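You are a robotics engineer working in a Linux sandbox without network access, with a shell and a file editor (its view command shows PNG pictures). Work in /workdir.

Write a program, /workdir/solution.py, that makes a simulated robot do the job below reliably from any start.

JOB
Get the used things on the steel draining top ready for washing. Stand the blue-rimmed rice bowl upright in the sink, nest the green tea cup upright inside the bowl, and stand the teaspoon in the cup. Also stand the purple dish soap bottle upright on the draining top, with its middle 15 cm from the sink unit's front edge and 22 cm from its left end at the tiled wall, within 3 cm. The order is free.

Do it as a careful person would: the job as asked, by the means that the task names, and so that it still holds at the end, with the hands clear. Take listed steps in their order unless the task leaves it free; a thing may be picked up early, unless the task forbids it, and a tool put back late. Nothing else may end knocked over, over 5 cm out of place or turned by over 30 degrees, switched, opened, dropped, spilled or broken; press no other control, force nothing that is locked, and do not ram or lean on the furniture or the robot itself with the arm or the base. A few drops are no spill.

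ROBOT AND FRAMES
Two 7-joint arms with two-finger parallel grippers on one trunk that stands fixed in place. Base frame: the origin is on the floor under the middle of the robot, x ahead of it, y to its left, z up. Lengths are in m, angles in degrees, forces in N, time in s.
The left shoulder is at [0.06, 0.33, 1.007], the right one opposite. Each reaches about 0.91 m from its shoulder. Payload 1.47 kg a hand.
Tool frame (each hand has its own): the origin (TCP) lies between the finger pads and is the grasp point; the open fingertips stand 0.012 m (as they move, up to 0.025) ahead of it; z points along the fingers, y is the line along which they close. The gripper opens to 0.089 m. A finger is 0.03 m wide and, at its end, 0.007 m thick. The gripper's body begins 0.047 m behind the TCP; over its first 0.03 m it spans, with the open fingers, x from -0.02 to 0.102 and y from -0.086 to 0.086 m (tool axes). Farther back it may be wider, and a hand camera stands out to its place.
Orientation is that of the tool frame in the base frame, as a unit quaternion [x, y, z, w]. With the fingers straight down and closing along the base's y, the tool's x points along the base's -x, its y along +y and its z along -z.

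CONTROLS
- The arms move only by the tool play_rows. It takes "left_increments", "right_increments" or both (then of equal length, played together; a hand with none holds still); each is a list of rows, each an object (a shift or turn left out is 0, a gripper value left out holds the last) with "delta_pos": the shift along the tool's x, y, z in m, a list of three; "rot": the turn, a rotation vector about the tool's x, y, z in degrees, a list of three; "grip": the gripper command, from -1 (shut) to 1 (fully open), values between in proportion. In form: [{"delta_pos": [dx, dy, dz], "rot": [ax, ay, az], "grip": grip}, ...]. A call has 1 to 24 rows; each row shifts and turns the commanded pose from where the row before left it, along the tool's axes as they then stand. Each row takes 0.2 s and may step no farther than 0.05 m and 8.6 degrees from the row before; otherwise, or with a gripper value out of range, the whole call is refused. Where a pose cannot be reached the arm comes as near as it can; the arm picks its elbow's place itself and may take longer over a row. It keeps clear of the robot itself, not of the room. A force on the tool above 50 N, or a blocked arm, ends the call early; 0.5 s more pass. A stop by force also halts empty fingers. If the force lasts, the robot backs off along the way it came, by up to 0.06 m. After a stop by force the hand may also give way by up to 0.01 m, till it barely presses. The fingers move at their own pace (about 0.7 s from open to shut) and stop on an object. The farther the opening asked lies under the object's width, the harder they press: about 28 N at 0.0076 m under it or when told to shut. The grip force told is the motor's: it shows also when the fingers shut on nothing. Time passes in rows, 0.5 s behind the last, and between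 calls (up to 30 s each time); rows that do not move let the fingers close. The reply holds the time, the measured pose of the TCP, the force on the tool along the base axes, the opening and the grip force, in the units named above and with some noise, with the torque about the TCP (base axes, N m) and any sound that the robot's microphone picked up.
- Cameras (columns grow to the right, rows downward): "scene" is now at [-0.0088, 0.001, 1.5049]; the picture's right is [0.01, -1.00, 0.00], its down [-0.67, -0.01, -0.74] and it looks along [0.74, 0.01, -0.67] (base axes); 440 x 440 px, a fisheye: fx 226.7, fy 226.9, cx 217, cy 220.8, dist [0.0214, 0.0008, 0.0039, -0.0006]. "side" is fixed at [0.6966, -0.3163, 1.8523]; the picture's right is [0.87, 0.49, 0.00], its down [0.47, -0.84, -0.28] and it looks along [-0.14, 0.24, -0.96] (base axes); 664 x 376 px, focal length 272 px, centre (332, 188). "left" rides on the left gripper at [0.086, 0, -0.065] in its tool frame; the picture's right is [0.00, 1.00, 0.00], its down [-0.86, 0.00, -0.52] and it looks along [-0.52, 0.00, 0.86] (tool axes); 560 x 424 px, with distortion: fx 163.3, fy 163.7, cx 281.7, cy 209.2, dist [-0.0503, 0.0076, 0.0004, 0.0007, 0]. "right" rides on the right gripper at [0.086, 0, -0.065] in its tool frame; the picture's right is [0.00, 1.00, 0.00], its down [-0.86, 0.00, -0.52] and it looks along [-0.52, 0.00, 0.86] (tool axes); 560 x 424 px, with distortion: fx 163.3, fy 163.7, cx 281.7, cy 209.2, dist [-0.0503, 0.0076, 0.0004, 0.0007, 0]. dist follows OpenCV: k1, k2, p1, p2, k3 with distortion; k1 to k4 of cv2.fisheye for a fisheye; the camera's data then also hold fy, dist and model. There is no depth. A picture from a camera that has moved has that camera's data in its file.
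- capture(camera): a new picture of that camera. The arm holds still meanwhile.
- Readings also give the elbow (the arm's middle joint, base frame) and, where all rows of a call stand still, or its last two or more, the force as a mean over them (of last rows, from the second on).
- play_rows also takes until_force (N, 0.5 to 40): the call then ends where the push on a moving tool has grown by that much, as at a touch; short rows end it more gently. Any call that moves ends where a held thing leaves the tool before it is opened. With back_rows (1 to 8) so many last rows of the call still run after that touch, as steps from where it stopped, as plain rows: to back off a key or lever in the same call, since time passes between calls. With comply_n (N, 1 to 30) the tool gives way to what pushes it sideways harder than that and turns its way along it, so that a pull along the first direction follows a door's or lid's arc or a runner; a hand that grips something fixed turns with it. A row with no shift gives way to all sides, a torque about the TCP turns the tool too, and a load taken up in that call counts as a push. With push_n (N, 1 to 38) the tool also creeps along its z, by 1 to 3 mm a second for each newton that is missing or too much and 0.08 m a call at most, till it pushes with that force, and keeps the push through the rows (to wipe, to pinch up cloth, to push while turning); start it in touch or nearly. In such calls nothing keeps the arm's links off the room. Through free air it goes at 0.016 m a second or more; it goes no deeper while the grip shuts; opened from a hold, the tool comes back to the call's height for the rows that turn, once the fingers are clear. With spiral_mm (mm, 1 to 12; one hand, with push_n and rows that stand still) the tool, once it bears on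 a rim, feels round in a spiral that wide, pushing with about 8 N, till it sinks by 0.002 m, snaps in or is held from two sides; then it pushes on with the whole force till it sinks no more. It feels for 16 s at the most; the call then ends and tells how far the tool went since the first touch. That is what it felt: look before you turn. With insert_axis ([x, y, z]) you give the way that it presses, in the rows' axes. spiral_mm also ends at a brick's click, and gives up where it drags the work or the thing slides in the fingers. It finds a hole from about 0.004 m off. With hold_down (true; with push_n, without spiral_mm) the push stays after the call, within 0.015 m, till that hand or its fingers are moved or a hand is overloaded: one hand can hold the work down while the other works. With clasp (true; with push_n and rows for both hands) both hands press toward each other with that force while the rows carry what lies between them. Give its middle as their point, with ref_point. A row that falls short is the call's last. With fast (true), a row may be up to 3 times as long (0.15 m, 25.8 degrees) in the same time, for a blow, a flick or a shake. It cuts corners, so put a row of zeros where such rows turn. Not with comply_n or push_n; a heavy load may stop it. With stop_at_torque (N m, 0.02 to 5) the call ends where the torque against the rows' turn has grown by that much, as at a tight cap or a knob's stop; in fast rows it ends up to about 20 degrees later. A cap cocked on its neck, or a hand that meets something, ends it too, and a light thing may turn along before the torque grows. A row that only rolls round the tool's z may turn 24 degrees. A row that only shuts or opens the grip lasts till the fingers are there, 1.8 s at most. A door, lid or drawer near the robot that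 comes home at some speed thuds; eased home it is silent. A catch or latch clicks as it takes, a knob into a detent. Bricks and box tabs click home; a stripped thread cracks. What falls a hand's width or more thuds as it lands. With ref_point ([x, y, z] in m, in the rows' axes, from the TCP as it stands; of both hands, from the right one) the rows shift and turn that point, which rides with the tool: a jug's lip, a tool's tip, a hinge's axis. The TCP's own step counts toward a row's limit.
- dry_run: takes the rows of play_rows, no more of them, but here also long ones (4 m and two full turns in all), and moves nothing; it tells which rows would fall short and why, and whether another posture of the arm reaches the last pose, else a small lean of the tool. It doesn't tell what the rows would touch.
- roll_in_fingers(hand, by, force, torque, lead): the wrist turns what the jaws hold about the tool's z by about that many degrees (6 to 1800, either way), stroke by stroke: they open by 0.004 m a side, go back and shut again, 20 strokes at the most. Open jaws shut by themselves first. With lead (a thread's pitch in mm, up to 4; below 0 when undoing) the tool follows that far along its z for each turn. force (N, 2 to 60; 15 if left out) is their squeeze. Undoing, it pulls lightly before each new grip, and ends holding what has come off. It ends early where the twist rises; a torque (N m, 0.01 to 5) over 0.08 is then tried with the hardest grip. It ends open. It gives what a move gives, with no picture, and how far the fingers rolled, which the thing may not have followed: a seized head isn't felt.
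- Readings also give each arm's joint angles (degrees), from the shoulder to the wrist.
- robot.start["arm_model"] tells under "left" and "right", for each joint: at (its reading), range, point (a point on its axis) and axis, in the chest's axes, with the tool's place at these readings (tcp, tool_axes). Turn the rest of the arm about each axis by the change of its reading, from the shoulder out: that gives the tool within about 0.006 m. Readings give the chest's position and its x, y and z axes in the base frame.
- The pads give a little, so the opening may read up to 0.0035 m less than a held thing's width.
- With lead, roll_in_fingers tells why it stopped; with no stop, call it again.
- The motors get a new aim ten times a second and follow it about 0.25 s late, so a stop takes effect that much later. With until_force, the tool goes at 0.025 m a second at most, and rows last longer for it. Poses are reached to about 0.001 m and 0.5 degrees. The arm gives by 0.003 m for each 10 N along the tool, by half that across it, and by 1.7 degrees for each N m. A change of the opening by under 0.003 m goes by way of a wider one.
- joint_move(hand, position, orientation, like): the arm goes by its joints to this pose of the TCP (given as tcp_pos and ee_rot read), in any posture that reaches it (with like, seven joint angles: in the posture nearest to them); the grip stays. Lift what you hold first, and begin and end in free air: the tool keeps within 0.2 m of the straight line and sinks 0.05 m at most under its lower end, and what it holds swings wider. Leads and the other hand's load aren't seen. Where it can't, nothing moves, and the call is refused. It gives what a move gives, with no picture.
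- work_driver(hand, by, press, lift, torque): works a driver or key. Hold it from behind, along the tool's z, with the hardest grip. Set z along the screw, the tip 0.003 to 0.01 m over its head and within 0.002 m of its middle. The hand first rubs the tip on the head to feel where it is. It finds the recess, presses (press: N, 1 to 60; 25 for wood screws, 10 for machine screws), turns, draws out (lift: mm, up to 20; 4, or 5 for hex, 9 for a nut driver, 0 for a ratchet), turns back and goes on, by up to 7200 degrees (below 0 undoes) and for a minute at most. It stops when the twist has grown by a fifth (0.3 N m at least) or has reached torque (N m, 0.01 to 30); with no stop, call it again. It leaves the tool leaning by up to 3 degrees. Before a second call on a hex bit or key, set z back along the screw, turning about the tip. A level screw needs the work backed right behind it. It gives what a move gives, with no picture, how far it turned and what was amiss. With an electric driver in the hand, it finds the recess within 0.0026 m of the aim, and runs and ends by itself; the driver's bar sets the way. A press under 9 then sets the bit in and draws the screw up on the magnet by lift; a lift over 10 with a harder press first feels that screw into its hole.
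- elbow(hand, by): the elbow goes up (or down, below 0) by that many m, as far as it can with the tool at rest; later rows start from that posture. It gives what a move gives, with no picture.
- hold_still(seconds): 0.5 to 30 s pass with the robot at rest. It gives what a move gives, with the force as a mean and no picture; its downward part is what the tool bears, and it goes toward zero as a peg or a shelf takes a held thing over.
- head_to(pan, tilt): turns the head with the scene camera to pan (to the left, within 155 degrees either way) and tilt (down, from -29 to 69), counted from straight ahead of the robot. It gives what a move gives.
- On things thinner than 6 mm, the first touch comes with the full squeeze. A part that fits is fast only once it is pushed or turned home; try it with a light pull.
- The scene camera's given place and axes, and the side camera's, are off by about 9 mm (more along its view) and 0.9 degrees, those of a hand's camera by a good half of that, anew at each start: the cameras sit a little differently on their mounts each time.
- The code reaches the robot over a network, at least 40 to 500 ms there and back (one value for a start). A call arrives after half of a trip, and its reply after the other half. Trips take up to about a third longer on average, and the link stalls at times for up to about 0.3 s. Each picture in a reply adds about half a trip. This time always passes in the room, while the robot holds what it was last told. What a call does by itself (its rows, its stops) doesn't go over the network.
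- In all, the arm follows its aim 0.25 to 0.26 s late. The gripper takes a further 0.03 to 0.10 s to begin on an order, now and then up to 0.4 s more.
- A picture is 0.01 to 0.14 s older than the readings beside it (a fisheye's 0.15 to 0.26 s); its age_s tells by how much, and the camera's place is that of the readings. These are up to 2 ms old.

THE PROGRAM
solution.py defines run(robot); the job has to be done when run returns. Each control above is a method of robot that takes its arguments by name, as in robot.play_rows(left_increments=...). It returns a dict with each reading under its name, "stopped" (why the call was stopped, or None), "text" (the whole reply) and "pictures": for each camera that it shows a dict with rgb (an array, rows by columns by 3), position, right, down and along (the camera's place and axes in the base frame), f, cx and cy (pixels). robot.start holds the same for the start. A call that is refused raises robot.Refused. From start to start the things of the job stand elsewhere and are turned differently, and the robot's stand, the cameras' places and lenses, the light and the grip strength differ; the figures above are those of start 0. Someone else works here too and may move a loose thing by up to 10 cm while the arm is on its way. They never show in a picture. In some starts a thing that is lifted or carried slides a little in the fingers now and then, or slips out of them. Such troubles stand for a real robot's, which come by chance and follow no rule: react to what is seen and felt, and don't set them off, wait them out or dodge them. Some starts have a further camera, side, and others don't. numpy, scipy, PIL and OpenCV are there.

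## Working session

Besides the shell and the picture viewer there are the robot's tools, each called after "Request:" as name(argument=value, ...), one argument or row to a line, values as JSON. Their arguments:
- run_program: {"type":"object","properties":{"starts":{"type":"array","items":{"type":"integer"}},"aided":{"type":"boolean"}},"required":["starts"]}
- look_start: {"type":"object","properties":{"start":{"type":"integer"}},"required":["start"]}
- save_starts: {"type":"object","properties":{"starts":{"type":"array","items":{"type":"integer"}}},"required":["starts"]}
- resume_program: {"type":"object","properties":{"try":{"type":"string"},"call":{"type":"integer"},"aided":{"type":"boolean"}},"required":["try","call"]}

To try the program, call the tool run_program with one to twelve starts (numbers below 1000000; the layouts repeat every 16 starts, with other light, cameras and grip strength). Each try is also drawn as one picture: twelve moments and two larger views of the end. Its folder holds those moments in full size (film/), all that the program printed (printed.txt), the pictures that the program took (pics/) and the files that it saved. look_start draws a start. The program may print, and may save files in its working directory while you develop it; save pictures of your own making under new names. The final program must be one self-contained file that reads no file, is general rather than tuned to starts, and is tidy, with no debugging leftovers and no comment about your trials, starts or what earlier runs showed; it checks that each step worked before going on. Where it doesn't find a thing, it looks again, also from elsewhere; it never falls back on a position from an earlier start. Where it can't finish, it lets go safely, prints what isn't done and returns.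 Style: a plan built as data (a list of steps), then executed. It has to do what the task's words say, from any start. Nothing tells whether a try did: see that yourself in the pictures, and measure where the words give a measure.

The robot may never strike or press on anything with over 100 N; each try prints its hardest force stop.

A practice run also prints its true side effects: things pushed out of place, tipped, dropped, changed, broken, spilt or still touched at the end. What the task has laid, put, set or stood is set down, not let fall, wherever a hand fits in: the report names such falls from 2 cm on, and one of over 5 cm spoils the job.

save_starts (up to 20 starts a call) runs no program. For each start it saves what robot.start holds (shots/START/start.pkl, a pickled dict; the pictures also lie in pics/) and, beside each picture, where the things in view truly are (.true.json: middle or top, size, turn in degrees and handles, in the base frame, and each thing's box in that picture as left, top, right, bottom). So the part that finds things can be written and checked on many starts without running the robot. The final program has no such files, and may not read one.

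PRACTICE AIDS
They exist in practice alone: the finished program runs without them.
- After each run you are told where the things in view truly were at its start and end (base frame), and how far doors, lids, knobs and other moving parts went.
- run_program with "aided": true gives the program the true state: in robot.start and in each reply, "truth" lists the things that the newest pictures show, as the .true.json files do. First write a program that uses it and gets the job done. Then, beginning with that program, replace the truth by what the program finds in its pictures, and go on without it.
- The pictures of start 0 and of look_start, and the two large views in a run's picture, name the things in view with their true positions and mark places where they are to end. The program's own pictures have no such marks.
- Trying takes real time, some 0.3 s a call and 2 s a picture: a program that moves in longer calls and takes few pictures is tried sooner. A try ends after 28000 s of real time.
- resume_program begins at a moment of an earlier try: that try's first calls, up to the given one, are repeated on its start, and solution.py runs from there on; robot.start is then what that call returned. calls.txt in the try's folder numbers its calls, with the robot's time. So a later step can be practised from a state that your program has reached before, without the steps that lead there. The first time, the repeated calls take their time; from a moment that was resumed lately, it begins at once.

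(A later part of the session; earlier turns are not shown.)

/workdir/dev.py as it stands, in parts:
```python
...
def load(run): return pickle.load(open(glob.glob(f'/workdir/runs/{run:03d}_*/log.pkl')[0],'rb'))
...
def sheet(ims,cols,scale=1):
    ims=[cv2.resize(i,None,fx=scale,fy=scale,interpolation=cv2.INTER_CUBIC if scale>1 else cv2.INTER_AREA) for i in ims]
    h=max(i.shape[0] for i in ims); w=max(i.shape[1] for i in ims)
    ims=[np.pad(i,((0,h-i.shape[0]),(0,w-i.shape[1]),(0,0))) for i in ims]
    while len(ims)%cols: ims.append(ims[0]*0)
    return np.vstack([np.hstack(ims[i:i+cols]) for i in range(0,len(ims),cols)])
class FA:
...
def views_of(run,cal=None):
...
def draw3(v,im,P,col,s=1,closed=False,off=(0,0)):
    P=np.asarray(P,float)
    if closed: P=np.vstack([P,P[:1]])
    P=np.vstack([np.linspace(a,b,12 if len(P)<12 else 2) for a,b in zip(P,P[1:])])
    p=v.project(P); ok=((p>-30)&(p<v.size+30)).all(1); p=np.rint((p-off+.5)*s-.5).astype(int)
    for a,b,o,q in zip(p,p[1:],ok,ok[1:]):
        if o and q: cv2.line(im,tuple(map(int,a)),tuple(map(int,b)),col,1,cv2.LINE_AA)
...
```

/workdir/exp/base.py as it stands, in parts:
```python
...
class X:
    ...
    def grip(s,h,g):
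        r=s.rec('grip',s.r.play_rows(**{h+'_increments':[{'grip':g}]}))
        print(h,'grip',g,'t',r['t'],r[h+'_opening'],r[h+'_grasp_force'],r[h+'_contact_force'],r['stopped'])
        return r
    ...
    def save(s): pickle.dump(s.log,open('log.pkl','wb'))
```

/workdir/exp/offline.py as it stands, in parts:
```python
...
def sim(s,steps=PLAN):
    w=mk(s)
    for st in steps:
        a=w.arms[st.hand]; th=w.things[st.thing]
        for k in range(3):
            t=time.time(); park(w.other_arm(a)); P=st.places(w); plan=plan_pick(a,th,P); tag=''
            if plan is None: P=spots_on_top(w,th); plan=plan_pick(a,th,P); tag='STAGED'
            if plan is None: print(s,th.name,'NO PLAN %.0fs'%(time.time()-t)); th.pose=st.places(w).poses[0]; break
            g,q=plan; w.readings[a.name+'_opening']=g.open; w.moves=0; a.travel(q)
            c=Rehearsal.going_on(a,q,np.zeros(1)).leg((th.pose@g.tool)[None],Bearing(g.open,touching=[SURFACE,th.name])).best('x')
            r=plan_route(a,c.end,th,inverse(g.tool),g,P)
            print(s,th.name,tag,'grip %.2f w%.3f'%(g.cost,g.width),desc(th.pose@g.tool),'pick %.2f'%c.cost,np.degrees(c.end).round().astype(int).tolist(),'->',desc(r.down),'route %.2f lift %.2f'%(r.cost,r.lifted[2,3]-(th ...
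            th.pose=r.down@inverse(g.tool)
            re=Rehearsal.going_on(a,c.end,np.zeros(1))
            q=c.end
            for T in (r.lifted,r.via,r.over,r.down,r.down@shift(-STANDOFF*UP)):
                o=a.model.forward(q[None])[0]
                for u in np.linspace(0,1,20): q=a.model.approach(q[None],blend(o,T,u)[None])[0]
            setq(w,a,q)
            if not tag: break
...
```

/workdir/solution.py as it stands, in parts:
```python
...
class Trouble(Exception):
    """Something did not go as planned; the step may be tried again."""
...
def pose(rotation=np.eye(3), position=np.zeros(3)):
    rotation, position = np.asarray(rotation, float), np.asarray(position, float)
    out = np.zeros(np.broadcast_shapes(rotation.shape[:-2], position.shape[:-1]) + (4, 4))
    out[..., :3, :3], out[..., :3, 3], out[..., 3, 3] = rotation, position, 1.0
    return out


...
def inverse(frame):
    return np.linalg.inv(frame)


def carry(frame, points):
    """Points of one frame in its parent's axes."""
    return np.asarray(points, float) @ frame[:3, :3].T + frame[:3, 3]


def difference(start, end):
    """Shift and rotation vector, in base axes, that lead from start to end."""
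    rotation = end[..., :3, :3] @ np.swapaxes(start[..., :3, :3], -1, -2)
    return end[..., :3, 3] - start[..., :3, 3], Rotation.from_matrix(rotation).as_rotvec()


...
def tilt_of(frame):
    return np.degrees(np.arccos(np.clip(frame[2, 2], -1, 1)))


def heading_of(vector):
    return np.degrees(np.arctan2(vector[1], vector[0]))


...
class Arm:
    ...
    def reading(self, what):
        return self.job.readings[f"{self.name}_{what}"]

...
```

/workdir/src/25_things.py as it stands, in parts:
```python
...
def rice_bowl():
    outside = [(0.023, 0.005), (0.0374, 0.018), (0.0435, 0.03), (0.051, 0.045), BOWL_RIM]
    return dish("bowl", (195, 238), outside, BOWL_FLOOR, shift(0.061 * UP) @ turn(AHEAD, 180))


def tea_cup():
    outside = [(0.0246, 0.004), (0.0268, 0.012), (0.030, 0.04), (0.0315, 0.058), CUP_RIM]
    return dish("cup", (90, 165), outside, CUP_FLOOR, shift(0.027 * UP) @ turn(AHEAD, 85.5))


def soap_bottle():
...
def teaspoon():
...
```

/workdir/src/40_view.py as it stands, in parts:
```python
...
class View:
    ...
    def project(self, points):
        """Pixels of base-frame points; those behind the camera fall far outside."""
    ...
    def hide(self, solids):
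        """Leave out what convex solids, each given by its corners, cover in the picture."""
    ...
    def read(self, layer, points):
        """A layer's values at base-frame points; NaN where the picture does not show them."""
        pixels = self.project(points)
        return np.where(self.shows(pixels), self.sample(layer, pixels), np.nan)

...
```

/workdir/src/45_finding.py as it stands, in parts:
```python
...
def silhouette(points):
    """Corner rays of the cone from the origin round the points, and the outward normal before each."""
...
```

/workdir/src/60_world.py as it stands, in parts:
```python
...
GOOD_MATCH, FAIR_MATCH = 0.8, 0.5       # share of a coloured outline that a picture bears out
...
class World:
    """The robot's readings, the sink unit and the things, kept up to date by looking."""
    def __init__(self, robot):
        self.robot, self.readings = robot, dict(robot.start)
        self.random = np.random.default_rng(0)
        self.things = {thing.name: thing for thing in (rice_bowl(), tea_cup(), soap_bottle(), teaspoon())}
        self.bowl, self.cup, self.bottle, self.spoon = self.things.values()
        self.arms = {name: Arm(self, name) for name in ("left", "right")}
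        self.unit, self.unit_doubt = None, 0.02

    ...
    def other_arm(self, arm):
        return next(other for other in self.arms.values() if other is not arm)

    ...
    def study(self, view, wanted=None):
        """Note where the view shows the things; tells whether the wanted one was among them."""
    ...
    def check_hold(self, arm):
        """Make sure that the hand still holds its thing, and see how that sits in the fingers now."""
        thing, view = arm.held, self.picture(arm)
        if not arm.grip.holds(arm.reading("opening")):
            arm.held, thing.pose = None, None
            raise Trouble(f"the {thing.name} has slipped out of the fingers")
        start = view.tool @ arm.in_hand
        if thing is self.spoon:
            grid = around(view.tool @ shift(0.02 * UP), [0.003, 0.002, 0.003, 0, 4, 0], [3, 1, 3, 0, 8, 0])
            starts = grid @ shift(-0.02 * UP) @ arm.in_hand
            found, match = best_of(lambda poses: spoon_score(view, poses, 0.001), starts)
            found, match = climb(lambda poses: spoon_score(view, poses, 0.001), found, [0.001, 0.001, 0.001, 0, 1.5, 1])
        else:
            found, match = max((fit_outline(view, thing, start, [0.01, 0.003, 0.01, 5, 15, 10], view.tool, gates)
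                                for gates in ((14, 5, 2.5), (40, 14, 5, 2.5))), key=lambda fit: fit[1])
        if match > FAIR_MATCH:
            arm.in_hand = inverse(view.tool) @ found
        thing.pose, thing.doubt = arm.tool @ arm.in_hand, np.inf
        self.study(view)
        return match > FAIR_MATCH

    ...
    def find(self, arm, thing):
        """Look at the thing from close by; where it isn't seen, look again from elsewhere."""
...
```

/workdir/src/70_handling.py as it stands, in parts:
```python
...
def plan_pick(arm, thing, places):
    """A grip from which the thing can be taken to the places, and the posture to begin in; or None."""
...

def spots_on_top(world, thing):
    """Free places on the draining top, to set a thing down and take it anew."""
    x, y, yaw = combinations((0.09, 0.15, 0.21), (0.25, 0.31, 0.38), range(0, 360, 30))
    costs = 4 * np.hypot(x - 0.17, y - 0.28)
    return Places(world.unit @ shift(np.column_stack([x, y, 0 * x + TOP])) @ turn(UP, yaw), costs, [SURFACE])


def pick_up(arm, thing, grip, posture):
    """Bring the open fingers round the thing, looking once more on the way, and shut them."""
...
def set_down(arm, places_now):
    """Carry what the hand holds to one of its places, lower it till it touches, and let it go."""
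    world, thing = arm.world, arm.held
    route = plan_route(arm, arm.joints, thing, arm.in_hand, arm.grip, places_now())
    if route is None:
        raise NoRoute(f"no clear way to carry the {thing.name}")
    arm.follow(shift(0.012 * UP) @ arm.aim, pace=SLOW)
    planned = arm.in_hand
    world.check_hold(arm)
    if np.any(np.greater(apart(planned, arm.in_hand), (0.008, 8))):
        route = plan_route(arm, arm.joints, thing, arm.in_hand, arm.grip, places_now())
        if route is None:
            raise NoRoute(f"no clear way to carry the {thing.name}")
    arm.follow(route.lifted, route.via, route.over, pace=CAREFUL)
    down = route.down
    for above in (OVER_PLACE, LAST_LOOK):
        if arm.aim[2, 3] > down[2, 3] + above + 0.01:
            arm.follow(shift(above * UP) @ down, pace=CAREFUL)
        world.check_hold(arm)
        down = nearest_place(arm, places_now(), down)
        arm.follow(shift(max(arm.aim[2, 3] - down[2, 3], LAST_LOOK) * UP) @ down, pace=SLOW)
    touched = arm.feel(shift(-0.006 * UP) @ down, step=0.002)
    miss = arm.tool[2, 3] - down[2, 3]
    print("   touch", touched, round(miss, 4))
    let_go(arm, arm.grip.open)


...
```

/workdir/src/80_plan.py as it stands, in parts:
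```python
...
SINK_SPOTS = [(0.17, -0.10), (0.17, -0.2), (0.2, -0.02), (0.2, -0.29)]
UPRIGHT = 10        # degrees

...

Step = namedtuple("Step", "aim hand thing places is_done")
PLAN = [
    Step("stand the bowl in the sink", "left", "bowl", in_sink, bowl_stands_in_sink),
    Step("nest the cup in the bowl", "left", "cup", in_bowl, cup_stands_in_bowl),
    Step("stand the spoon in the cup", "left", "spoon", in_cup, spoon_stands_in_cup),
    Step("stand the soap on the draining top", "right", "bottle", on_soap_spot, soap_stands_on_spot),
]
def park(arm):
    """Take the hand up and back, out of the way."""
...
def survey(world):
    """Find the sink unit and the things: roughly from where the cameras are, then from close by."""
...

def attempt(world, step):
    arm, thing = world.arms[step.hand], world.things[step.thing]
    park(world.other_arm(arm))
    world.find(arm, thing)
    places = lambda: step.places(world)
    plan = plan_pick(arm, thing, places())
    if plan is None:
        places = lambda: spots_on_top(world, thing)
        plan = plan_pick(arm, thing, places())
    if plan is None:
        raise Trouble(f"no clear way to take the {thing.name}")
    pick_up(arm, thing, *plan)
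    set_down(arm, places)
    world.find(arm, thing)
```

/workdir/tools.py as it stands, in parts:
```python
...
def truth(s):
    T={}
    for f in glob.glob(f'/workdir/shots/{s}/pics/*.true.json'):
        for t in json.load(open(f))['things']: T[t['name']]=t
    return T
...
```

```bash
cd /workdir; python - <<'E'
p='src/80_plan.py'; s=open(p).read()
s=s[:s.index('def attempt(')]+'''def take(world, step, thing):
    """Pick the thing up so that it can go to its place or, failing that, to a spot where it is easier to take."""
    for arm, places in itertools.product([world.arms[hand] for hand in step.hands], (step.places, spots_on_top)):
        plan = plan_pick(arm, thing, places(world))
        if plan:
            pick_up(arm, thing, *plan)
            return arm
    raise Trouble(f"no clear way to take the {thing.name}")


def carry_out(world, step):
    """Do one step, trying again after trouble; tells whether it is seen to be done."""
    thing, arm = world.things[step.thing], world.arms[step.hands[0]]
    for _ in range(MOST_TRIES):
        try:
            if not arm.held:
                park(world.other_arm(arm))
                world.find(arm, thing)
                if step.is_done(world):
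                    return True
                arm = take(world, step, thing)
            try:
                set_down(arm, step.places)
            except NoRoute:
                set_down(arm, spots_on_top)
        except Trouble as trouble:
            print(f"{step.aim}: {trouble}")
    return False


def run(robot):
    world = World(robot)
    survey(world)
    for step in PLAN:
        if not carry_out(world, step):
            print(f"Not done: {step.aim}")
            break
    for arm in world.arms.values():
        park(arm)
'''
s=s.replace('"aim hand thing places is_done"','"aim hands thing places is_done"').replace('"left", "','("left",), "').replace('"right", "','("right",), "')
s=s.replace('UPRIGHT = 10 ','MOST_TRIES = 4\nUPRIGHT = 10 ')
open(p,'w').write(s)
p='src/70_handling.py'; s=open(p).read()
s=s.replace('def spots_on_top(world, thing):','def spots_on_top(world):').replace('places_now()','places_now(world)').replace('    print("   touch", touched, round(miss, 4))\n','    dbg("   touch", touched, round(miss, 4))\n')
open(p,'w').write(s)
p='src/60_world.py'; s=open(p).read()
s=s.replace("""        self.study(view)
        return match > FAIR_MATCH""","""        self.study(view if thing is self.spoon else view.hide([carry(view.tool @ arm.in_hand, thing.hull)]))
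        return match > FAIR_MATCH""")
open(p,'w').write(s)
E
sed -i 's/st\.hand\]/st.hands[0]]/; s/spots_on_top(w,th)/spots_on_top(w)/' exp/offline.py
cat > exp/rec.py <<'E'


import pickle as _pickle, traceback as _tb, time as _time
_F=open('dbg.txt','w'); _S={}
_NAMES={'bowl':'used rice bowl','cup':'tea cup','spoon':'teaspoon','bottle':'dish soap bottle'}
def dbg(*a):
    r=_S.get('r'); print('[%3d %6.1f]'%(len(r.log)-1,r.t),*a,file=_F,flush=True)
def _r(v,n=4): return np.round(np.asarray(v,float),n).tolist()
def _pd(T): return '%s h%d t%d'%(_r(T[:3,3]),heading_of(T[:3,0]),round(tilt_of(T)))
class _Rec:
    def __init__(s,r): s._r=r; s.log=[('start',{},r.start)]; s.start=r.start; s.Refused=r.Refused; s.t=0; s.truth={}; s.marks=[]
    def __getattr__(s,n):
        f=getattr(s._r,n)
        def g(**k):
            try: o=f(**k)
            except s.Refused as e: dbg('REFUSED',n,e); raise
            s.log.append((n,k,o)); s.t=o.get('t',s.t)
            if n=='capture':
                tr=o.get('truth') or []
                s.truth={t['name']:t for t in (tr['things'] if isinstance(tr,dict) else tr)}
            if o.get('stopped'): dbg('  stopped:',o['stopped'][:160])
            for l in o['text'].split('\n'):
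                if any(w in l for w in ('leant','sound','heard','thud','left the','slid')): dbg('  !!',l[:160])
            return o
        return g
def _tr(th):
    t=_S['r'].truth.get(_NAMES[th.name])
    if not t or th.pose is None: return ''
    mid={'bowl':.0305,'cup':.039,'bottle':.0945,'spoon':.003}[th.name]
    return 'err %s true yaw %s tilt %s'%(_r(1000*(carry(th.pose,[0,0,mid])-t['centre']),1),t['yaw'],t['tilt'])
def _wrap(owner,name,after):
    f=owner[name] if isinstance(owner,dict) else getattr(owner,name)
    def g(*a,**k):
        t=_time.process_time()
        try: o=f(*a,**k)
        except Trouble as e: dbg(name,'TROUBLE',type(e).__name__,e); raise
        after(o,_time.process_time()-t,*a,**k); return o
    if isinstance(owner,dict): owner[name]=g
    else: setattr(owner,name,g)
def _a_study(o,t,w,v,wanted=None):
    _S['r'].marks.append((len(_S['r'].log)-1,w.unit,{n:(None if x.pose is None else x.pose.copy()) for n,x in w.things.items()},{n:a.camera_error for n,a in w.arms.items()}))
    dbg('study',wanted and wanted.name,o,'%.1fs'%t)
    for n,x in w.things.items():
        if x.pose is not None and x.pose is not _S.get(n): dbg('     ',n,_pd(x.pose),'d%.1f'%(1000*x.doubt),_tr(x))
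        _S[n]=x.pose
_wrap(World,'study',_a_study)
_wrap(World,'check_hold',lambda o,t,w,a: dbg('hold',a.held.name,o,'open',a.reading('opening'),'in grip',_r(1000*difference(a.grip.tool,inverse(a.in_hand))[0],1),_r(np.degrees(difference(a.grip.tool,inverse(a.in_hand))[1]),1)))
_wrap(Arm,'set_width',lambda o,t,a,*w: dbg('width',_r(w),'->',o,a.reading('grasp_force'),a.reading('contact_force')))
_wrap(Arm,'feel',lambda o,t,a,T,**k: dbg('feel',o,'left',_r(1000*difference(a.tool,T)[0],1),a.reading('contact_force')))
_G=globals()
_wrap(_G,'plan_pick',lambda o,t,a,th,P: dbg('plan_pick',a.name,th.name,'%.1fs'%t,o and ('cost %.2f'%o[0].cost,_pd(th.pose@o[0].tool),_r(np.degrees(o[1]),0))))
_wrap(_G,'find_unit',lambda o,t,*a: dbg('unit',_pd(o[0]),'yaw %.2f'%heading_of(o[0][:3,0]),'%.2f %.1fs'%(o[1],t)))
_wrap(_G,'carry_out',lambda o,t,w,st: dbg('=====',st.aim,o))
for _n in ('pick_up','set_down'): _wrap(_G,_n,lambda o,t,*a,_n=_n: dbg(_n,'ok'))
_run=run
def run(robot):
    r=_S['r']=_Rec(robot)
    try: _run(r)
    except BaseException: dbg(_tb.format_exc()); raise
    finally:
        dbg('END'); _pickle.dump(r.log,open('log.pkl','wb')); _pickle.dump(r.marks,open('marks.pkl','wb'))
E
cat > mk.sh <<'E'
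#!/bin/sh
cd /workdir; cat src/*.py exp/rec.py $1 > solution.py; python -m py_compile solution.py
E
chmod +x mk.sh; ./mk.sh
```

```text
(no output)
```

Request:
run_program(
  starts=[1],
  aided=true,
)

```text
start 1: the program ran to its end; ended at 375 s after 169 calls; force stops 0; side effects: none; picture: runs/007_start1/film.png
truly, at the start (base frame, m): used rice bowl middle [0.413, 0.303, 0.831], turned 9.0 degrees; sink bowl top [0.59, -0.146, 0.64], turned -90.0 degrees; tea cup middle [0.676, 0.271, 0.839], turned -70.0 degrees; teaspoon middle [0.577, 0.265, 0.802], turned 99.0 degrees; dish soap bottle middle [0.749, -0.453, 0.894], turned -152.0 degrees; draining top top [0.55, 0.32, 0.8], turned -90.0 degrees; heater ignition button middle [0.738, 0.05, 1.093], slid to -0.0 (shut 0.0, open 0.005); heater outlet lever middle [0.652, -0.124, 0.94], turned to 0.0 degrees (shut 0.0, open 70.0); microfibre cloth middle [0.723, 0.334, 1.404], its own corners [[0.651, 0.297, 1.324], [0.791, 0.356, 1.332], [0.79, 0.372, 1.337], [0.644, 0.318, 1.341]], 9% lying open; microfibre cloth middle [0.722, 0.334, 1.408], its own corners [[0.666, 0.276, 1.33], [0.79, 0.352, 1.329], [0.78, 0.376, 1.332], [0.644, 0.338, 1.34]], 15% lying open; heater temperature dial middle [0.753, 0.05, 1.093], turned to 100.0 degrees (shut 0.0, open 200.0); heater battery drawer middle [0.829, 0.225, 1.076], slid to 0.0 (shut 0.0, open 0.085); heater outlet hose middle [0.711, -0.022, 0.988], turned to 0.0 degrees (shut 0.0, open 40.0); heater gas cock middle [0.8, 0.42, 1.007], turned to 90.0 degrees (shut 0.0, open 90.0); heater capacity slider middle [0.782, 0.083, 1.018], slid to 0.032 (shut 0.0, open 0.032)
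truly, at the end (base frame, m): used rice bowl middle [0.513, -0.104, 0.671], turned -24.0 degrees; sink bowl top [0.59, -0.146, 0.64], turned -90.0 degrees; tea cup middle [0.513, -0.105, 0.687], turned -93.0 degrees; teaspoon middle [0.525, -0.123, 0.713], turned 139.0 degrees; dish soap bottle middle [0.749, -0.453, 0.894], turned -152.0 degrees; draining top top [0.55, 0.32, 0.8], turned -90.0 degrees; net sponge middle [0.514, -0.472, 1.163], turned -85.0 degrees
truly, parts that move: heater ignition button slides from 0 (shut) to 5 (open) mm: -0 at the start, -0 to -0 on the way, -0 at the end; heater outlet lever turns from 0 (shut) to 70 (open) degrees: 0 at the start, 0 to 0 on the way, 0 at the end; heater temperature dial turns from 0 (shut) to 200 (open) degrees: 100 at the start, 100 to 100 on the way, 100 at the end; heater battery drawer slides from 0 (shut) to 85 (open) mm: 0 at the start, 0 to 0 on the way, 0 at the end; heater outlet hose turns from 0 (shut) to 40 (open) degrees: 0 at the start, 0 to 0 on the way, 0 at the end; heater gas cock turns from 0 (shut) to 90 (open) degrees: 90 at the start, 90 to 90 on the way, 90 at the end; heater capacity slider slides from 0 (shut) to 32 (open) mm: 32 at the start, 32 to 32 on the way, 32 at the end; cold tap spout turns from 0 (shut) to 100 (open) degrees: 0 at the start, 0 to 0 on the way, 0 at the end
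stand the bowl in the sink: the bowl is not where it was
stand the spoon in the cup: the fingers did not get hold of the spoon
stand the spoon in the cup: the fingers did not get hold of the spoon
stand the spoon in the cup: the spoon is not to be seen where it was
Not done: stand the spoon in the cup
```

```bash
cd /workdir; cat runs/007_start1/dbg.txt | cut -c1-190
```

```text
[  0    0.0] unit [0.3508, -0.0022, 0.0] h0 t0 yaw -0.50 0.58 0.3s
[  0    0.0] study None False 5.5s
[  0    0.0]       bowl [0.4157, 0.3023, 0.8] h-2 t0 d7.5 
[  0    0.0]       cup [0.6814, 0.2688, 0.8] h-1 t0 d10.0 
[  0    0.0]       spoon [0.5801, 0.2634, 0.8] h98 t0 d9.3 
[  0    0.0] study None False 1.1s
[  0    0.0]       bottle [0.8277, -0.5406, 0.839] h136 t90 d15.9 
[ 16   32.9] unit [0.3388, -0.0006, 0.0] h0 t0 yaw 0.20 0.50 0.1s
[ 16   32.9] study None False 0.0s
[ 16   32.9]       spoon [0.5745, 0.2706, 0.8] h98 t0 d12.1 err [-2.5, 5.6, 1.0] true yaw 99.0 tilt 3
[ 16   32.9] study None False 0.0s
[ 16   32.9] study None False 0.3s
[ 16   32.9]       bowl [0.4107, 0.3022, 0.8] h1 t0 d5.8 err [-2.3, -0.8, -0.5] true yaw 9.0 tilt 0
[ 16   32.9]       cup [0.6707, 0.2705, 0.8] h-11 t0 d5.6 err [-5.3, -0.5, 0.0] true yaw -70.0 tilt 0
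[ 16   32.9]       spoon [0.5729, 0.2643, 0.8] h98 t0 d5.8 err [-4.1, -0.7, 1.0] true yaw 99.0 tilt 3
[ 19   37.6] study bowl True 0.1s
[ 19   37.6]       bowl [0.4122, 0.301, 0.8] h4 t0 d4.2 err [-0.8, -2.0, -0.5] true yaw 9.0 tilt 0
[ 19   37.6]       cup [0.6703, 0.2688, 0.8] h-9 t0 d6.7 err [-5.7, -2.2, 0.0] true yaw -70.0 tilt 0
[ 19   37.6]       spoon [0.5738, 0.2619, 0.8] h99 t0 d5.8 err [-3.2, -3.1, 1.0] true yaw 99.0 tilt 3
[ 19   37.6] plan_pick left bowl 3.7s ('cost 0.00', '[0.4302, 0.2495, 0.8573] h19 t156', [-1.0, 2.0, 27.0, 122.0, -18.0, 74.0, 53.0])
[ 20   42.9] width [0.04] -> 0.0398 0.1 [0.1, 1.1, 0.5]
[ 23   46.1] study bowl True 5.6s
[ 23   46.1]       bowl [0.4904, 0.3529, 0.8] h5 t0 d3.8 err [-1.6, -2.1, -0.5] true yaw 9.0 tilt 0
[ 23   46.1]       spoon [0.572, 0.2632, 0.8] h99 t0 d3.6 err [-5.0, -1.8, 1.0] true yaw 99.0 tilt 3
[ 23   46.1] pick_up TROUBLE Moved the bowl is not where it was
[ 26   55.3] study bowl True 0.1s
[ 26   55.3]       bowl [0.4925, 0.3536, 0.8] h1 t0 d4.2 err [0.5, -1.4, -0.5] true yaw 9.0 tilt 0
[ 26   55.3]       cup [0.6732, 0.2694, 0.8] h-12 t0 d5.8 err [-2.8, -1.6, 0.0] true yaw -70.0 tilt 0
[ 26   55.3] plan_pick left bowl 3.5s ('cost 0.00', '[0.5082, 0.3013, 0.8573] h16 t156', [7.0, 11.0, 10.0, 112.0, -23.0, 73.0, 44.0])
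[ 27   60.0] width [0.04] -> 0.0398 0.0 [0.1, 0.8, -0.2]
[ 30   63.3] study bowl True 0.1s
[ 30   63.3]       bowl [0.4901, 0.3547, 0.8] h-2 t0 d3.9 err [-1.9, -0.3, -0.5] true yaw 9.0 tilt 0
[ 30   63.3]       spoon [0.5748, 0.2651, 0.8] h99 t0 d3.4 err [-2.2, 0.1, 1.0] true yaw 99.0 tilt 3
[ 32   67.7] feel False left [0.4, -0.3, 0.2] [0.5, 0.1, -0.5]
[ 33   69.4] width [0.009, 0.0] -> 0.0061 17.9 [0.2, 0.1, -0.7]
[ 33   69.4] pick_up ok
[ 36   72.1] study None False 0.0s
[ 36   72.1]       bowl [0.485, 0.356, 0.814] h-1 t4 dinf err [-2.9, 0.2, -0.6] true yaw 14.0 tilt 3
[ 36   72.1]       spoon [0.5744, 0.264, 0.8] h99 t0 d2.5 err [-2.6, -1.0, 1.0] true yaw 99.0 tilt 3
[ 36   72.1] hold bowl True open 0.0061 in grip [6.1, 3.1, 2.0] [-3.4, -2.2, 3.8]
[ 42   82.8] study None False 5.6s
[ 42   82.8]       bowl [0.5069, -0.0979, 0.7332] h-46 t4 dinf err [-1.6, 0.1, 0.6] true yaw -28.0 tilt 3
[ 42   82.8]       spoon [0.5764, 0.277, 0.8] h98 t0 d9.6 err [-0.6, 12.0, 1.0] true yaw 99.0 tilt 3
[ 42   82.8] hold bowl True open 0.0061 in grip [7.0, 5.2, 0.2] [-3.2, -2.1, 6.2]
[ 46   93.2] study None False 0.0s
[ 46   93.2]       bowl [0.5082, -0.0967, 0.6591] h-38 t2 dinf err [-2.9, 3.6, -0.4] true yaw -22.0 tilt 1
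[ 46   93.2] hold bowl True open 0.0061 in grip [8.5, 1.0, 0.6] [-1.8, -2.9, 4.8]
[ 48   98.1]   stopped: stopped in row 14 (left hand): the force on the tool changed by as much as was asked; the commanded pose now lies on the row's line, as far along as the tool go
[ 48   98.1] feel True left [-0.1, 0.8, -4.1] [0.0, 0.5, -1.6]
[ 48   98.1]    touch True -0.0019
[ 49   99.5] width [0.0141, 0.04] -> 0.04 0.0 [-0.3, 0.4, -0.2]
[ 50  101.0] set_down ok
[ 53  104.2] study bowl True 0.0s
[ 53  104.2]       bowl [0.5114, -0.1017, 0.64] h-41 t0 d4.1 err [-1.6, 2.3, -0.5] true yaw -25.0 tilt 0
[ 53  104.2] ===== stand the bowl in the sink True
[ 57  109.1] study cup True 5.3s
[ 57  109.1]       cup [0.6741, 0.2706, 0.8] h-17 t0 d4.2 err [-1.9, -0.4, 0.0] true yaw -70.0 tilt 0
[ 57  109.1] plan_pick left cup 3.1s ('cost 0.20', '[0.6741, 0.2706, 0.8676] h42 t160', [9.0, 19.0, 3.0, 103.0, -23.0, 49.0, 68.0])
[ 58  118.9] width [0.089] -> 0.0889 0.1 [0.6, 0.6, -1.3]
[ 61  121.2] study cup True 7.2s
[ 61  121.2]       cup [0.6736, 0.2704, 0.8] h-17 t0 d3.5 err [-2.4, -0.6, 0.0] true yaw -70.0 tilt 0
[ 63  132.7] feel False left [0.2, -0.2, -0.6] [-0.4, 0.5, -0.1]
[ 64  134.7] width [0.068, 0.0] -> 0.0633 20.4 [0.6, 0.0, -1.6]
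[ 64  134.7] pick_up ok
[ 67  137.8] study None False 0.0s
[ 67  137.8]       cup [0.6628, 0.2586, 0.8056] h-19 t12 dinf err [-7.0, -7.4, -7.2] true yaw -69.0 tilt 0
[ 67  137.8] hold cup True open 0.0633 in grip [0.1, 0.3, 9.1] [10.8, -4.3, 1.0]
[ 73  148.6] study None False 0.0s
[ 73  148.6]       cup [0.5118, -0.1004, 0.7406] h-40 t2 dinf err [-7.6, -3.5, -8.4] true yaw -89.0 tilt 12
[ 73  148.6] hold cup True open 0.0633 in grip [-1.0, -0.0, 8.1] [10.1, -5.8, 2.2]
[ 77  152.6] study None False 0.0s
[ 77  152.6]       cup [0.5087, -0.1034, 0.6673] h-39 t1 dinf err [-8.9, -3.9, -10.7] true yaw -88.0 tilt 12
[ 77  152.6] hold cup True open 0.0633 in grip [0.1, 1.2, 10.4] [10.9, -5.7, 1.6]
[ 79  157.6]   stopped: stopped in row 14 (left hand): the force on the tool changed by as much as was asked; the commanded pose now lies on the row's line, as far along as the tool go
[ 79  157.6] feel True left [0.8, 0.8, -0.5] [-0.5, -0.2, 0.7]
[ 79  157.6]    touch True -0.0055
[ 80  159.1] width [0.0713, 0.089] -> 0.0886 0.1 [0.2, 1.0, 0.0]
[ 81  160.5] set_down ok
[ 84  163.2] study cup True 0.1s
[ 84  163.2]       bowl [0.5108, -0.1032, 0.64] h-42 t0 d4.4 err [-2.2, 0.8, -0.5] true yaw -24.0 tilt 0
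[ 84  163.2]       cup [0.5115, -0.1032, 0.65] h-40 t0 d4.0 err [-2.5, 0.8, 2.0] true yaw -93.0 tilt 0
[ 84  163.2] ===== nest the cup in the bowl True
[ 87  167.0] study spoon True 7.6s
[ 87  167.0]       cup [0.5098, -0.1122, 0.667] h-12 t86 d11.2 err [-12.4, -46.2, -16.9] true yaw -93.0 tilt 0
[ 87  167.0]       spoon [0.5763, 0.2628, 0.8] h98 t0 d4.2 err [-0.7, -2.2, 1.0] true yaw 99.0 tilt 3
[ 87  167.0] plan_pick left spoon 3.9s ('cost 0.67', '[0.5807, 0.2337, 0.8285] h-81 t160', [9.0, 25.0, 13.0, 97.0, -24.0, 71.0, -50.0])
[ 88  180.9] width [0.024] -> 0.0234 0.0 [-0.1, 0.0, 0.0]
[ 92  186.5] study spoon True 0.0s
[ 92  186.5]       spoon [0.5756, 0.2672, 0.8] h99 t0 d3.8 err [-1.4, 2.2, 1.0] true yaw 99.0 tilt 3
[ 94  190.7] feel False left [-0.4, 0.0, -0.2] [0.2, 0.0, -0.7]
[ 95  192.9]   stopped: stopped in row 8 (left hand): the force on the tool changed by as much as was asked; the commanded pose now lies on the row's line, as far along as the tool got
[ 95  192.9] feel True left [-0.4, 0.4, -4.4] [-0.4, -0.5, -0.1]
[ 96  194.3] width [0.011, 0.0] -> 0.0091 21.3 [-0.2, 0.3, 0.6]
[ 96  194.3] pick_up ok
[ 99  196.8] study None False 0.0s
[ 99  196.8]       spoon [0.576, 0.2669, 0.8121] h99 t0 dinf err [-1.0, 1.9, 1.1] true yaw 99.0 tilt 3
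[ 99  196.8] hold spoon False open 0.0091 in grip [-0.0, 0.0, 0.0] [0.0, -0.0, -0.0]
[105  209.4] study None False 0.0s
[105  209.4]       spoon [0.533, -0.1286, 0.8159] h165 t66 dinf err [-1.7, 0.1, -0.9] true yaw 164.0 tilt 64
[105  209.4] hold spoon False open 0.0091 in grip [-0.0, 0.0, 0.0] [0.0, -0.0, -0.0]
[109  213.3] study None False 0.0s
[109  213.3]       spoon [0.534, -0.1285, 0.7463] h165 t66 dinf err [-1.7, -0.8, -1.5] true yaw 162.0 tilt 63
[109  213.3] hold spoon False open 0.0091 in grip [-0.0, 0.0, 0.0] [0.0, -0.0, -0.0]
[111  218.0] feel False left [-0.9, 0.3, -0.5] [-1.3, -0.1, 0.7]
[111  218.0]    touch False -0.0055
[112  219.5] width [0.0171, 0.024] -> 0.0245 0.0 [-0.5, 0.6, 0.0]
[113  220.9] set_down ok
[116  224.2] study spoon False 0.1s
[116  224.2]       bowl [0.5107, -0.1037, 0.64] h-41 t0 d5.2 err [-2.3, 0.3, -0.5] true yaw -24.0 tilt 0
[116  224.2]       cup [0.5092, -0.1035, 0.64] h-2 t0 d5.0 err [-3.8, 1.5, -8.0] true yaw -93.0 tilt 0
[116  224.2]       spoon [0.5339, -0.1291, 0.7198] h165 t66 dinf err [6.3, -5.4, 8.0] true yaw 139.0 tilt 68
[119  227.7] study spoon False 0.9s
[119  227.7]       bowl [0.5128, -0.1062, 0.64] h-46 t0 d5.9 err [-0.2, -2.2, -0.5] true yaw -24.0 tilt 0
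[119  227.7]       cup [0.5116, -0.113, 0.64] h-2 t0 d5.8 err [-1.4, -8.0, -8.0] true yaw -93.0 tilt 0
[122  231.7] study spoon False 6.2s
[125  242.1] study spoon False 7.5s
[125  242.1]       cup [0.5089, -0.1025, 0.64] h3 t0 d7.4 err [-4.1, 2.5, -8.0] true yaw -93.0 tilt 0
[128  253.0] study spoon False 6.4s
[128  253.0]       cup [0.5222, -0.0273, 0.667] h-21 t86 d10.8 err [-5.3, 41.7, -16.9] true yaw -93.0 tilt 0
[128  253.0]       bottle [0.7437, -0.4458, 0.8] h28 t0 d6.8 err [-5.3, 7.2, 0.5] true yaw -152.0 tilt 0
[133  267.1] study spoon False 6.9s
[133  267.1]       cup [0.5554, -0.1834, 0.677] h-154 t86 d11.2 err [25.9, -43.2, -6.9] true yaw -93.0 tilt 0
[136  278.0] study spoon True 6.5s
[136  278.0]       bowl [0.5143, -0.1055, 0.64] h-48 t0 d7.0 err [1.3, -1.5, -0.5] true yaw -24.0 tilt 0
[136  278.0]       spoon [0.3544, -0.0075, 0.8] h-94 t0 d3.3 err [-170.6, 115.5, 90.0] true yaw 139.0 tilt 68
[136  278.0] plan_pick left spoon 3.0s ('cost 0.17', '[0.3568, 0.0269, 0.8291] h-94 t150', [9.0, -14.0, 23.0, 149.0, 52.0, 41.0, -102.0])
[137  288.6] width [0.024] -> 0.0245 0.0 [0.0, 0.2, 0.1]
[140  292.6] study spoon True 6.7s
[140  292.6]       bowl [0.5108, -0.0996, 0.64] h-48 t0 d7.2 err [-2.2, 4.4, -0.5] true yaw -24.0 tilt 0
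[140  292.6]       cup [0.5485, -0.1543, 0.6426] h-162 t45 d7.6 err [22.0, -25.5, -16.6] true yaw -93.0 tilt 0
[140  292.6]       spoon [0.3529, -0.001, 0.8] h-99 t0 d3.5 err [-172.1, 122.0, 90.0] true yaw 139.0 tilt 68
[142  303.3] feel False left [0.3, 1.2, 0.4] [0.2, 0.5, 0.3]
[143  305.5]   stopped: stopped in row 7 (left hand): the force on the tool changed by as much as was asked; the commanded pose now lies on the row's line, as far along as the tool got
[143  305.5] feel True left [-0.3, 0.5, -4.1] [-0.9, 0.7, 0.0]
[144  306.9] width [0.011, 0.0] -> 0.0 15.8 [-0.3, -0.1, -0.5]
[145  308.5] width [0.008, 0.024] -> 0.0242 0.1 [0.1, 0.1, -0.2]
[146  309.9] pick_up TROUBLE Trouble the fingers did not get hold of the spoon
[149  312.7] study spoon True 5.7s
[149  312.7]       bowl [0.5122, -0.1008, 0.64] h-49 t0 d7.8 err [-0.8, 3.2, -0.5] true yaw -24.0 tilt 0
[149  312.7]       cup [0.5588, -0.1454, 0.6426] h-150 t45 d8.1 err [27.6, -20.0, -16.6] true yaw -93.0 tilt 0
[149  312.7]       spoon [0.3524, 0.0082, 0.8] h-103 t0 d4.2 err [-172.6, 131.2, 90.0] true yaw 139.0 tilt 68
[149  312.7] plan_pick left spoon 4.1s None
[149  312.7] plan_pick left spoon 2.5s ('cost 0.13', '[0.3582, 0.033, 0.8275] h-103 t168', [28.0, -9.0, 11.0, 140.0, 18.0, 44.0, -77.0])
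[150  325.9] width [0.024] -> 0.0242 0.2 [-0.4, 0.5, -0.2]
[153  328.6] study spoon True 5.7s
[153  328.6]       bowl [0.5112, -0.0998, 0.64] h-46 t0 d6.9 err [-1.8, 4.2, -0.5] true yaw -24.0 tilt 0
[153  328.6]       cup [0.557, -0.1461, 0.6426] h-151 t45 d7.3 err [26.4, -20.1, -16.6] true yaw -93.0 tilt 0
[153  328.6]       spoon [0.3481, 0.0076, 0.8] h-97 t0 d3.3 err [-176.9, 130.6, 90.0] true yaw 139.0 tilt 68
[155  338.4] feel False left [0.2, 0.4, -0.6] [-0.2, -0.2, -0.2]
[156  340.4]   stopped: stopped in row 7 (left hand): the force on the tool changed by as much as was asked; the commanded pose now lies on the row's line, as far along as the tool got
[156  340.4] feel True left [-0.1, 0.8, -4.2] [-0.2, -0.5, 1.4]
[157  341.8] width [0.011, 0.0] -> 0.0 17.4 [-0.2, 0.5, -0.2]
[158  343.2] width [0.008, 0.024] -> 0.024 0.1 [0.5, 0.0, 0.1]
[159  344.7] pick_up TROUBLE Trouble the fingers did not get hold of the spoon
[162  347.3] study spoon True 5.4s
[162  347.3]       bowl [0.5105, -0.0999, 0.64] h-48 t0 d7.4 err [-2.5, 4.1, -0.5] true yaw -24.0 tilt 0
[162  347.3]       cup [0.5631, -0.1336, 0.6426] h-139 t45 d7.7 err [28.3, -12.0, -16.6] true yaw -93.0 tilt 0
[162  347.3]       spoon [0.3475, 0.0148, 0.8] h-97 t0 d4.2 err [-177.5, 137.8, 90.0] true yaw 139.0 tilt 68
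[162  347.3] plan_pick left spoon 1.5s None
[162  347.3] plan_pick left spoon 3.0s ('cost 0.00', '[0.3525, 0.055, 0.8285] h82 t160', [19.0, 7.0, 35.0, 121.0, -19.0, 69.0, 146.0])
[163  358.3] width [0.024] -> 0.024 0.1 [-0.3, 0.3, 0.4]
[167  364.9] study spoon False 6.2s
[167  364.9]       bowl [0.5124, -0.1053, 0.64] h-54 t0 d7.8 err [-0.6, -1.3, -0.5] true yaw -24.0 tilt 0
[167  364.9]       cup [0.5553, -0.1629, 0.6426] h-153 t45 d8.4 err [25.5, -36.3, -16.6] true yaw -93.0 tilt 0
[167  364.9] pick_up TROUBLE Trouble the spoon is not to be seen where it was
[167  364.9] ===== stand the spoon in the cup False
[169  375.1] END
```

View /workdir/runs/007_start1/film.png

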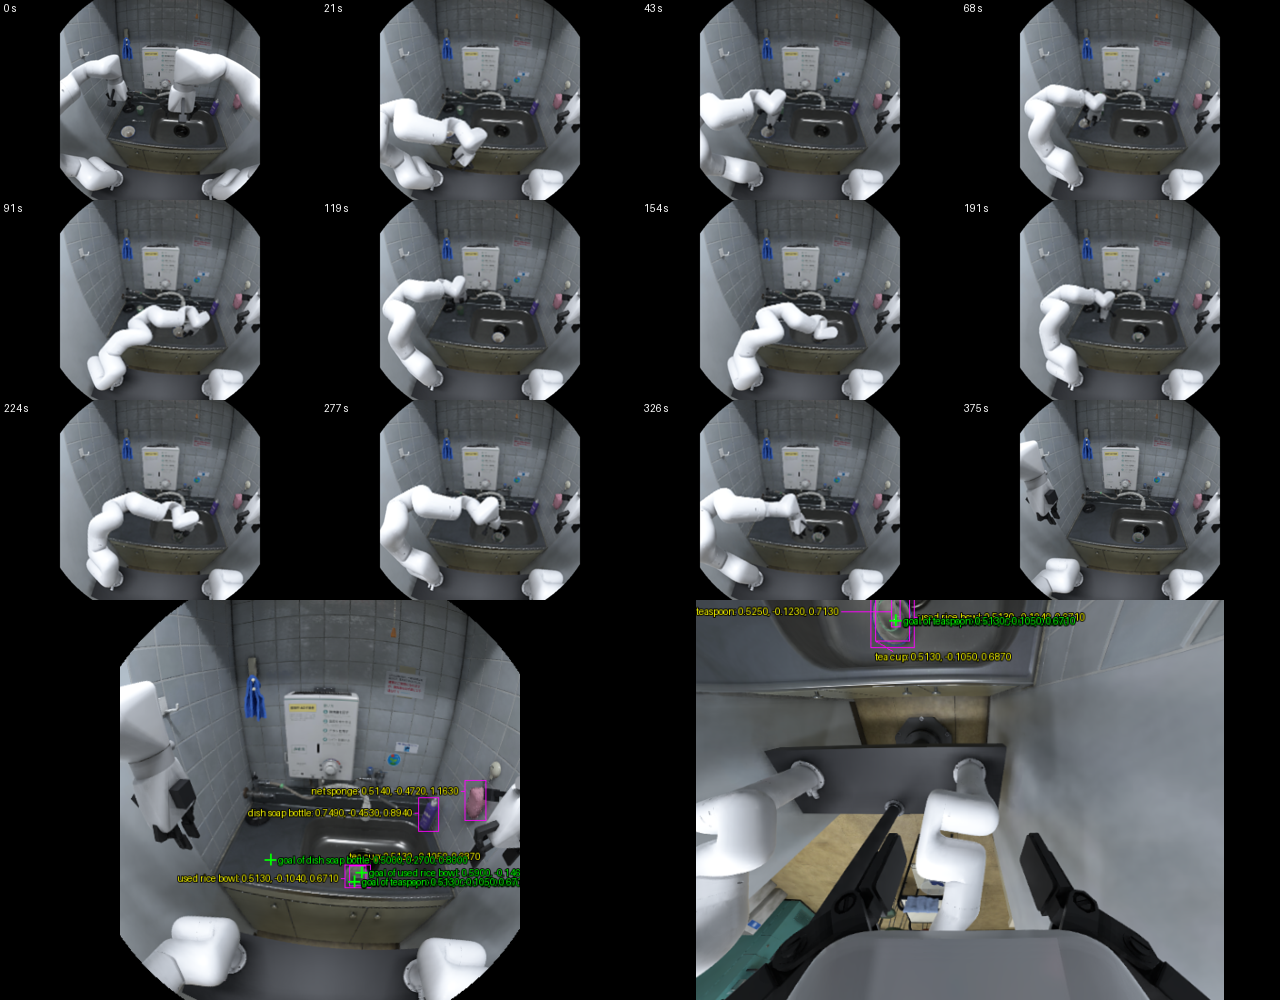

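```bash
cd /workdir; cat >> dev.py <<'E'
def marks(run): return pickle.load(open(glob.glob(f'/workdir/runs/{run:03d}_*/marks.pkl')[0],'rb'))
def shots(run):
    """call index -> view (with camera error, unit and believed poses after studying it)"""
    M={m[0]:m for m in marks(run)}; out={}; last=M[min(M)]
    for v in views_of(run):
        i=v.c['i']; m=M.get(i) or M[min(k for k in M if k>=i)]
        if v.arm:
            a=FA(v.arm.name); a.camera_error=m[3][a.name]; a.st=v.c['st']; v.arm=a
        v.unit,v.poses=m[1],m[2]; t=v.c['truth'] or []
        v.truth={x['name']:x for x in (t['things'] if isinstance(t,dict) else t)}; out[i]=v
    return out
TH={t.name:t for t in (rice_bowl(),tea_cup(),soap_bottle(),teaspoon())}
def outline(v,im,th,P,col,s=1,off=(0,0)):
    if th.name=='spoon':
        for k in range(4): draw3(v,im,carry(P,SPOON_EDGE[12*k:12*k+12]),col,s,False,off)
    else:
        c,_=silhouette(carry(inverse(v.place)@P,th.hull)); draw3(v,im,carry(v.place,c),col,s,True,off)
def crop(v,centre,half=70,s=3,poses=None,gain=1.3):
    p=np.rint(v.project(np.asarray(centre,float))).astype(int); p=np.clip(p,half,v.size-half); o=p-half
    im=cv2.resize(np.clip(v.rgb[o[1]:o[1]+2*half,o[0]:o[0]+2*half]*gain,0,255).astype(np.uint8),None,fx=s,fy=s,interpolation=cv2.INTER_CUBIC)
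    for n,P in (poses or {}).items():
        if P is not None: outline(v,im,TH[n],P,(255,255,0),s,o)
    cv2.putText(im,str(v.c['i']),(4,16),0,.55,(255,80,80),2)
    return im
E
cat > /tmp/v.py <<'E'
exec(open('/workdir/dev.py').read())
S=shots(7)
ims=[]
for i in (36,46,67,77,99,109):
    im=S[i].rgb.copy()
    for n,P in S[i].poses.items():
        if P is not None and n!='bottle': outline(S[i],im,TH[n],P,(255,255,0))
    ims.append(im)
save('t',sheet(ims,3))
E
python /tmp/v.py
```

```text
(no output)
```

View /workdir/pics/t.png

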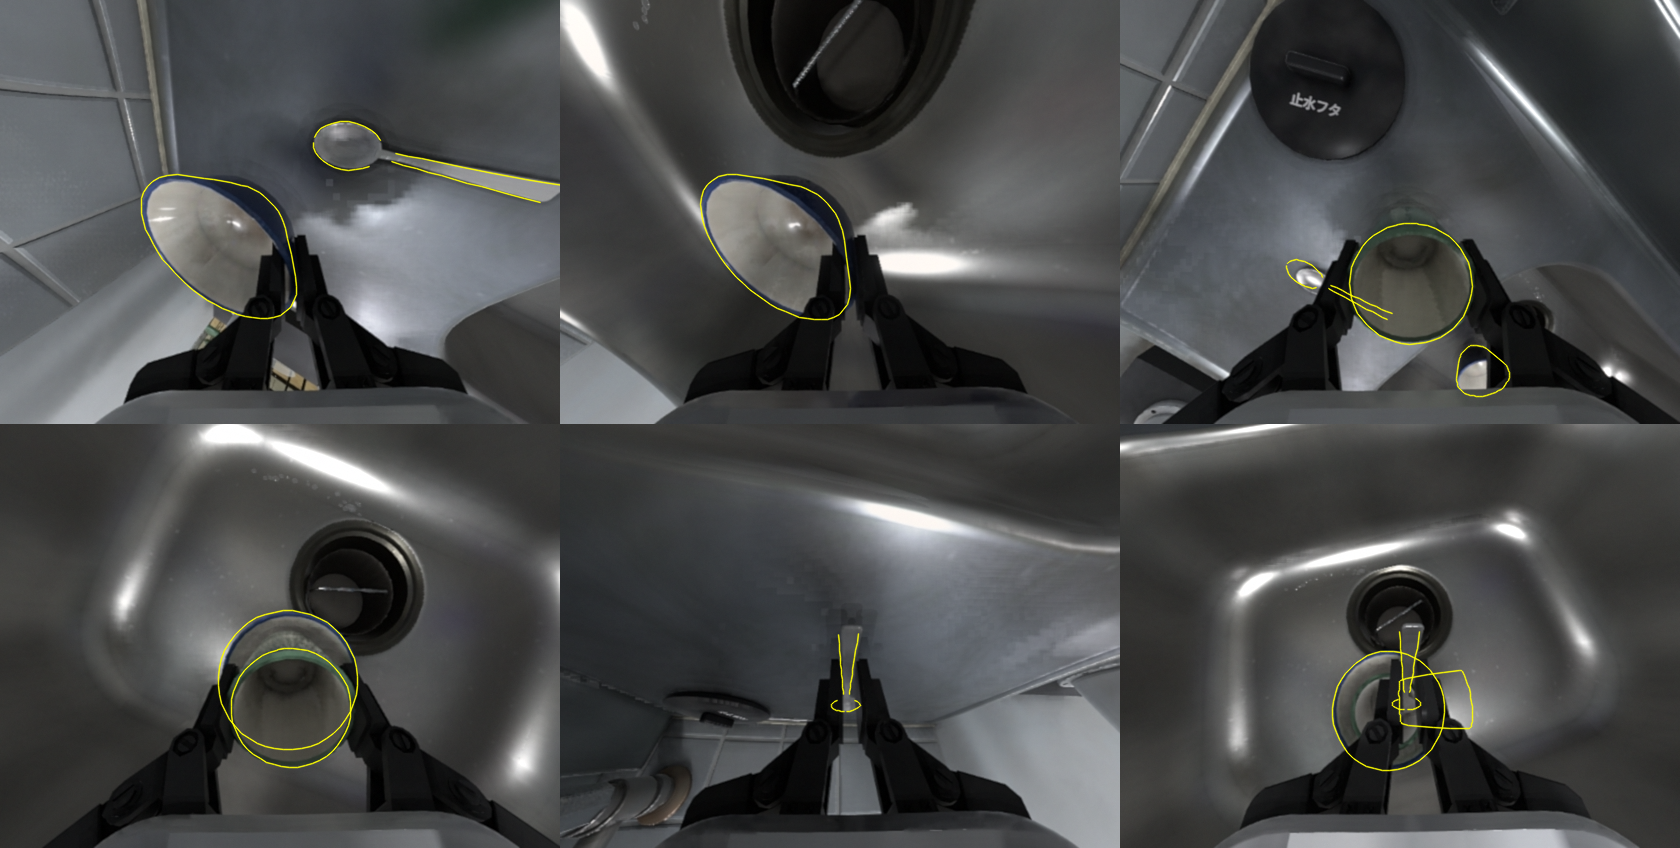

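```bash
cd /workdir; cat > /tmp/v.py <<'E'
exec(open('/workdir/dev.py').read())
S=shots(7)
ims=[];g=[];b=[]
for i in (61,67,77,84,109,116,119):
    v=S[i]; c=np.add(v.truth['tea cup']['centre'],[0,0,.03]); half=60 if i in(61,84,116,119) else 80; s=120/half
    ims.append(crop(v,c,half,s,gain=1.7))
    rgb=v.rgb.astype(np.float32); grey=rgb.mean(-1,keepdims=True); plain=(grey[...,0]>45)&(grey[...,0]<200); rgb/=np.median((rgb/(grey+1))[plain],axis=0); grey=rgb.mean(-1)
    raw=v.rgb
    for L,out in (((rgb[...,1]-(rgb[...,0]+rgb[...,2])/2)/(grey+15),g),((rgb[...,2]-rgb[...,0])/(grey+15),b)):
        v.rgb=np.repeat(np.clip(60+L*(900 if out is g else 500),0,255)[...,None],3,-1); out.append(crop(v,c,half,s,gain=1))
save('t',sheet(ims+g+b,7))
E
python /tmp/v.py
```

```text
(no output)
```

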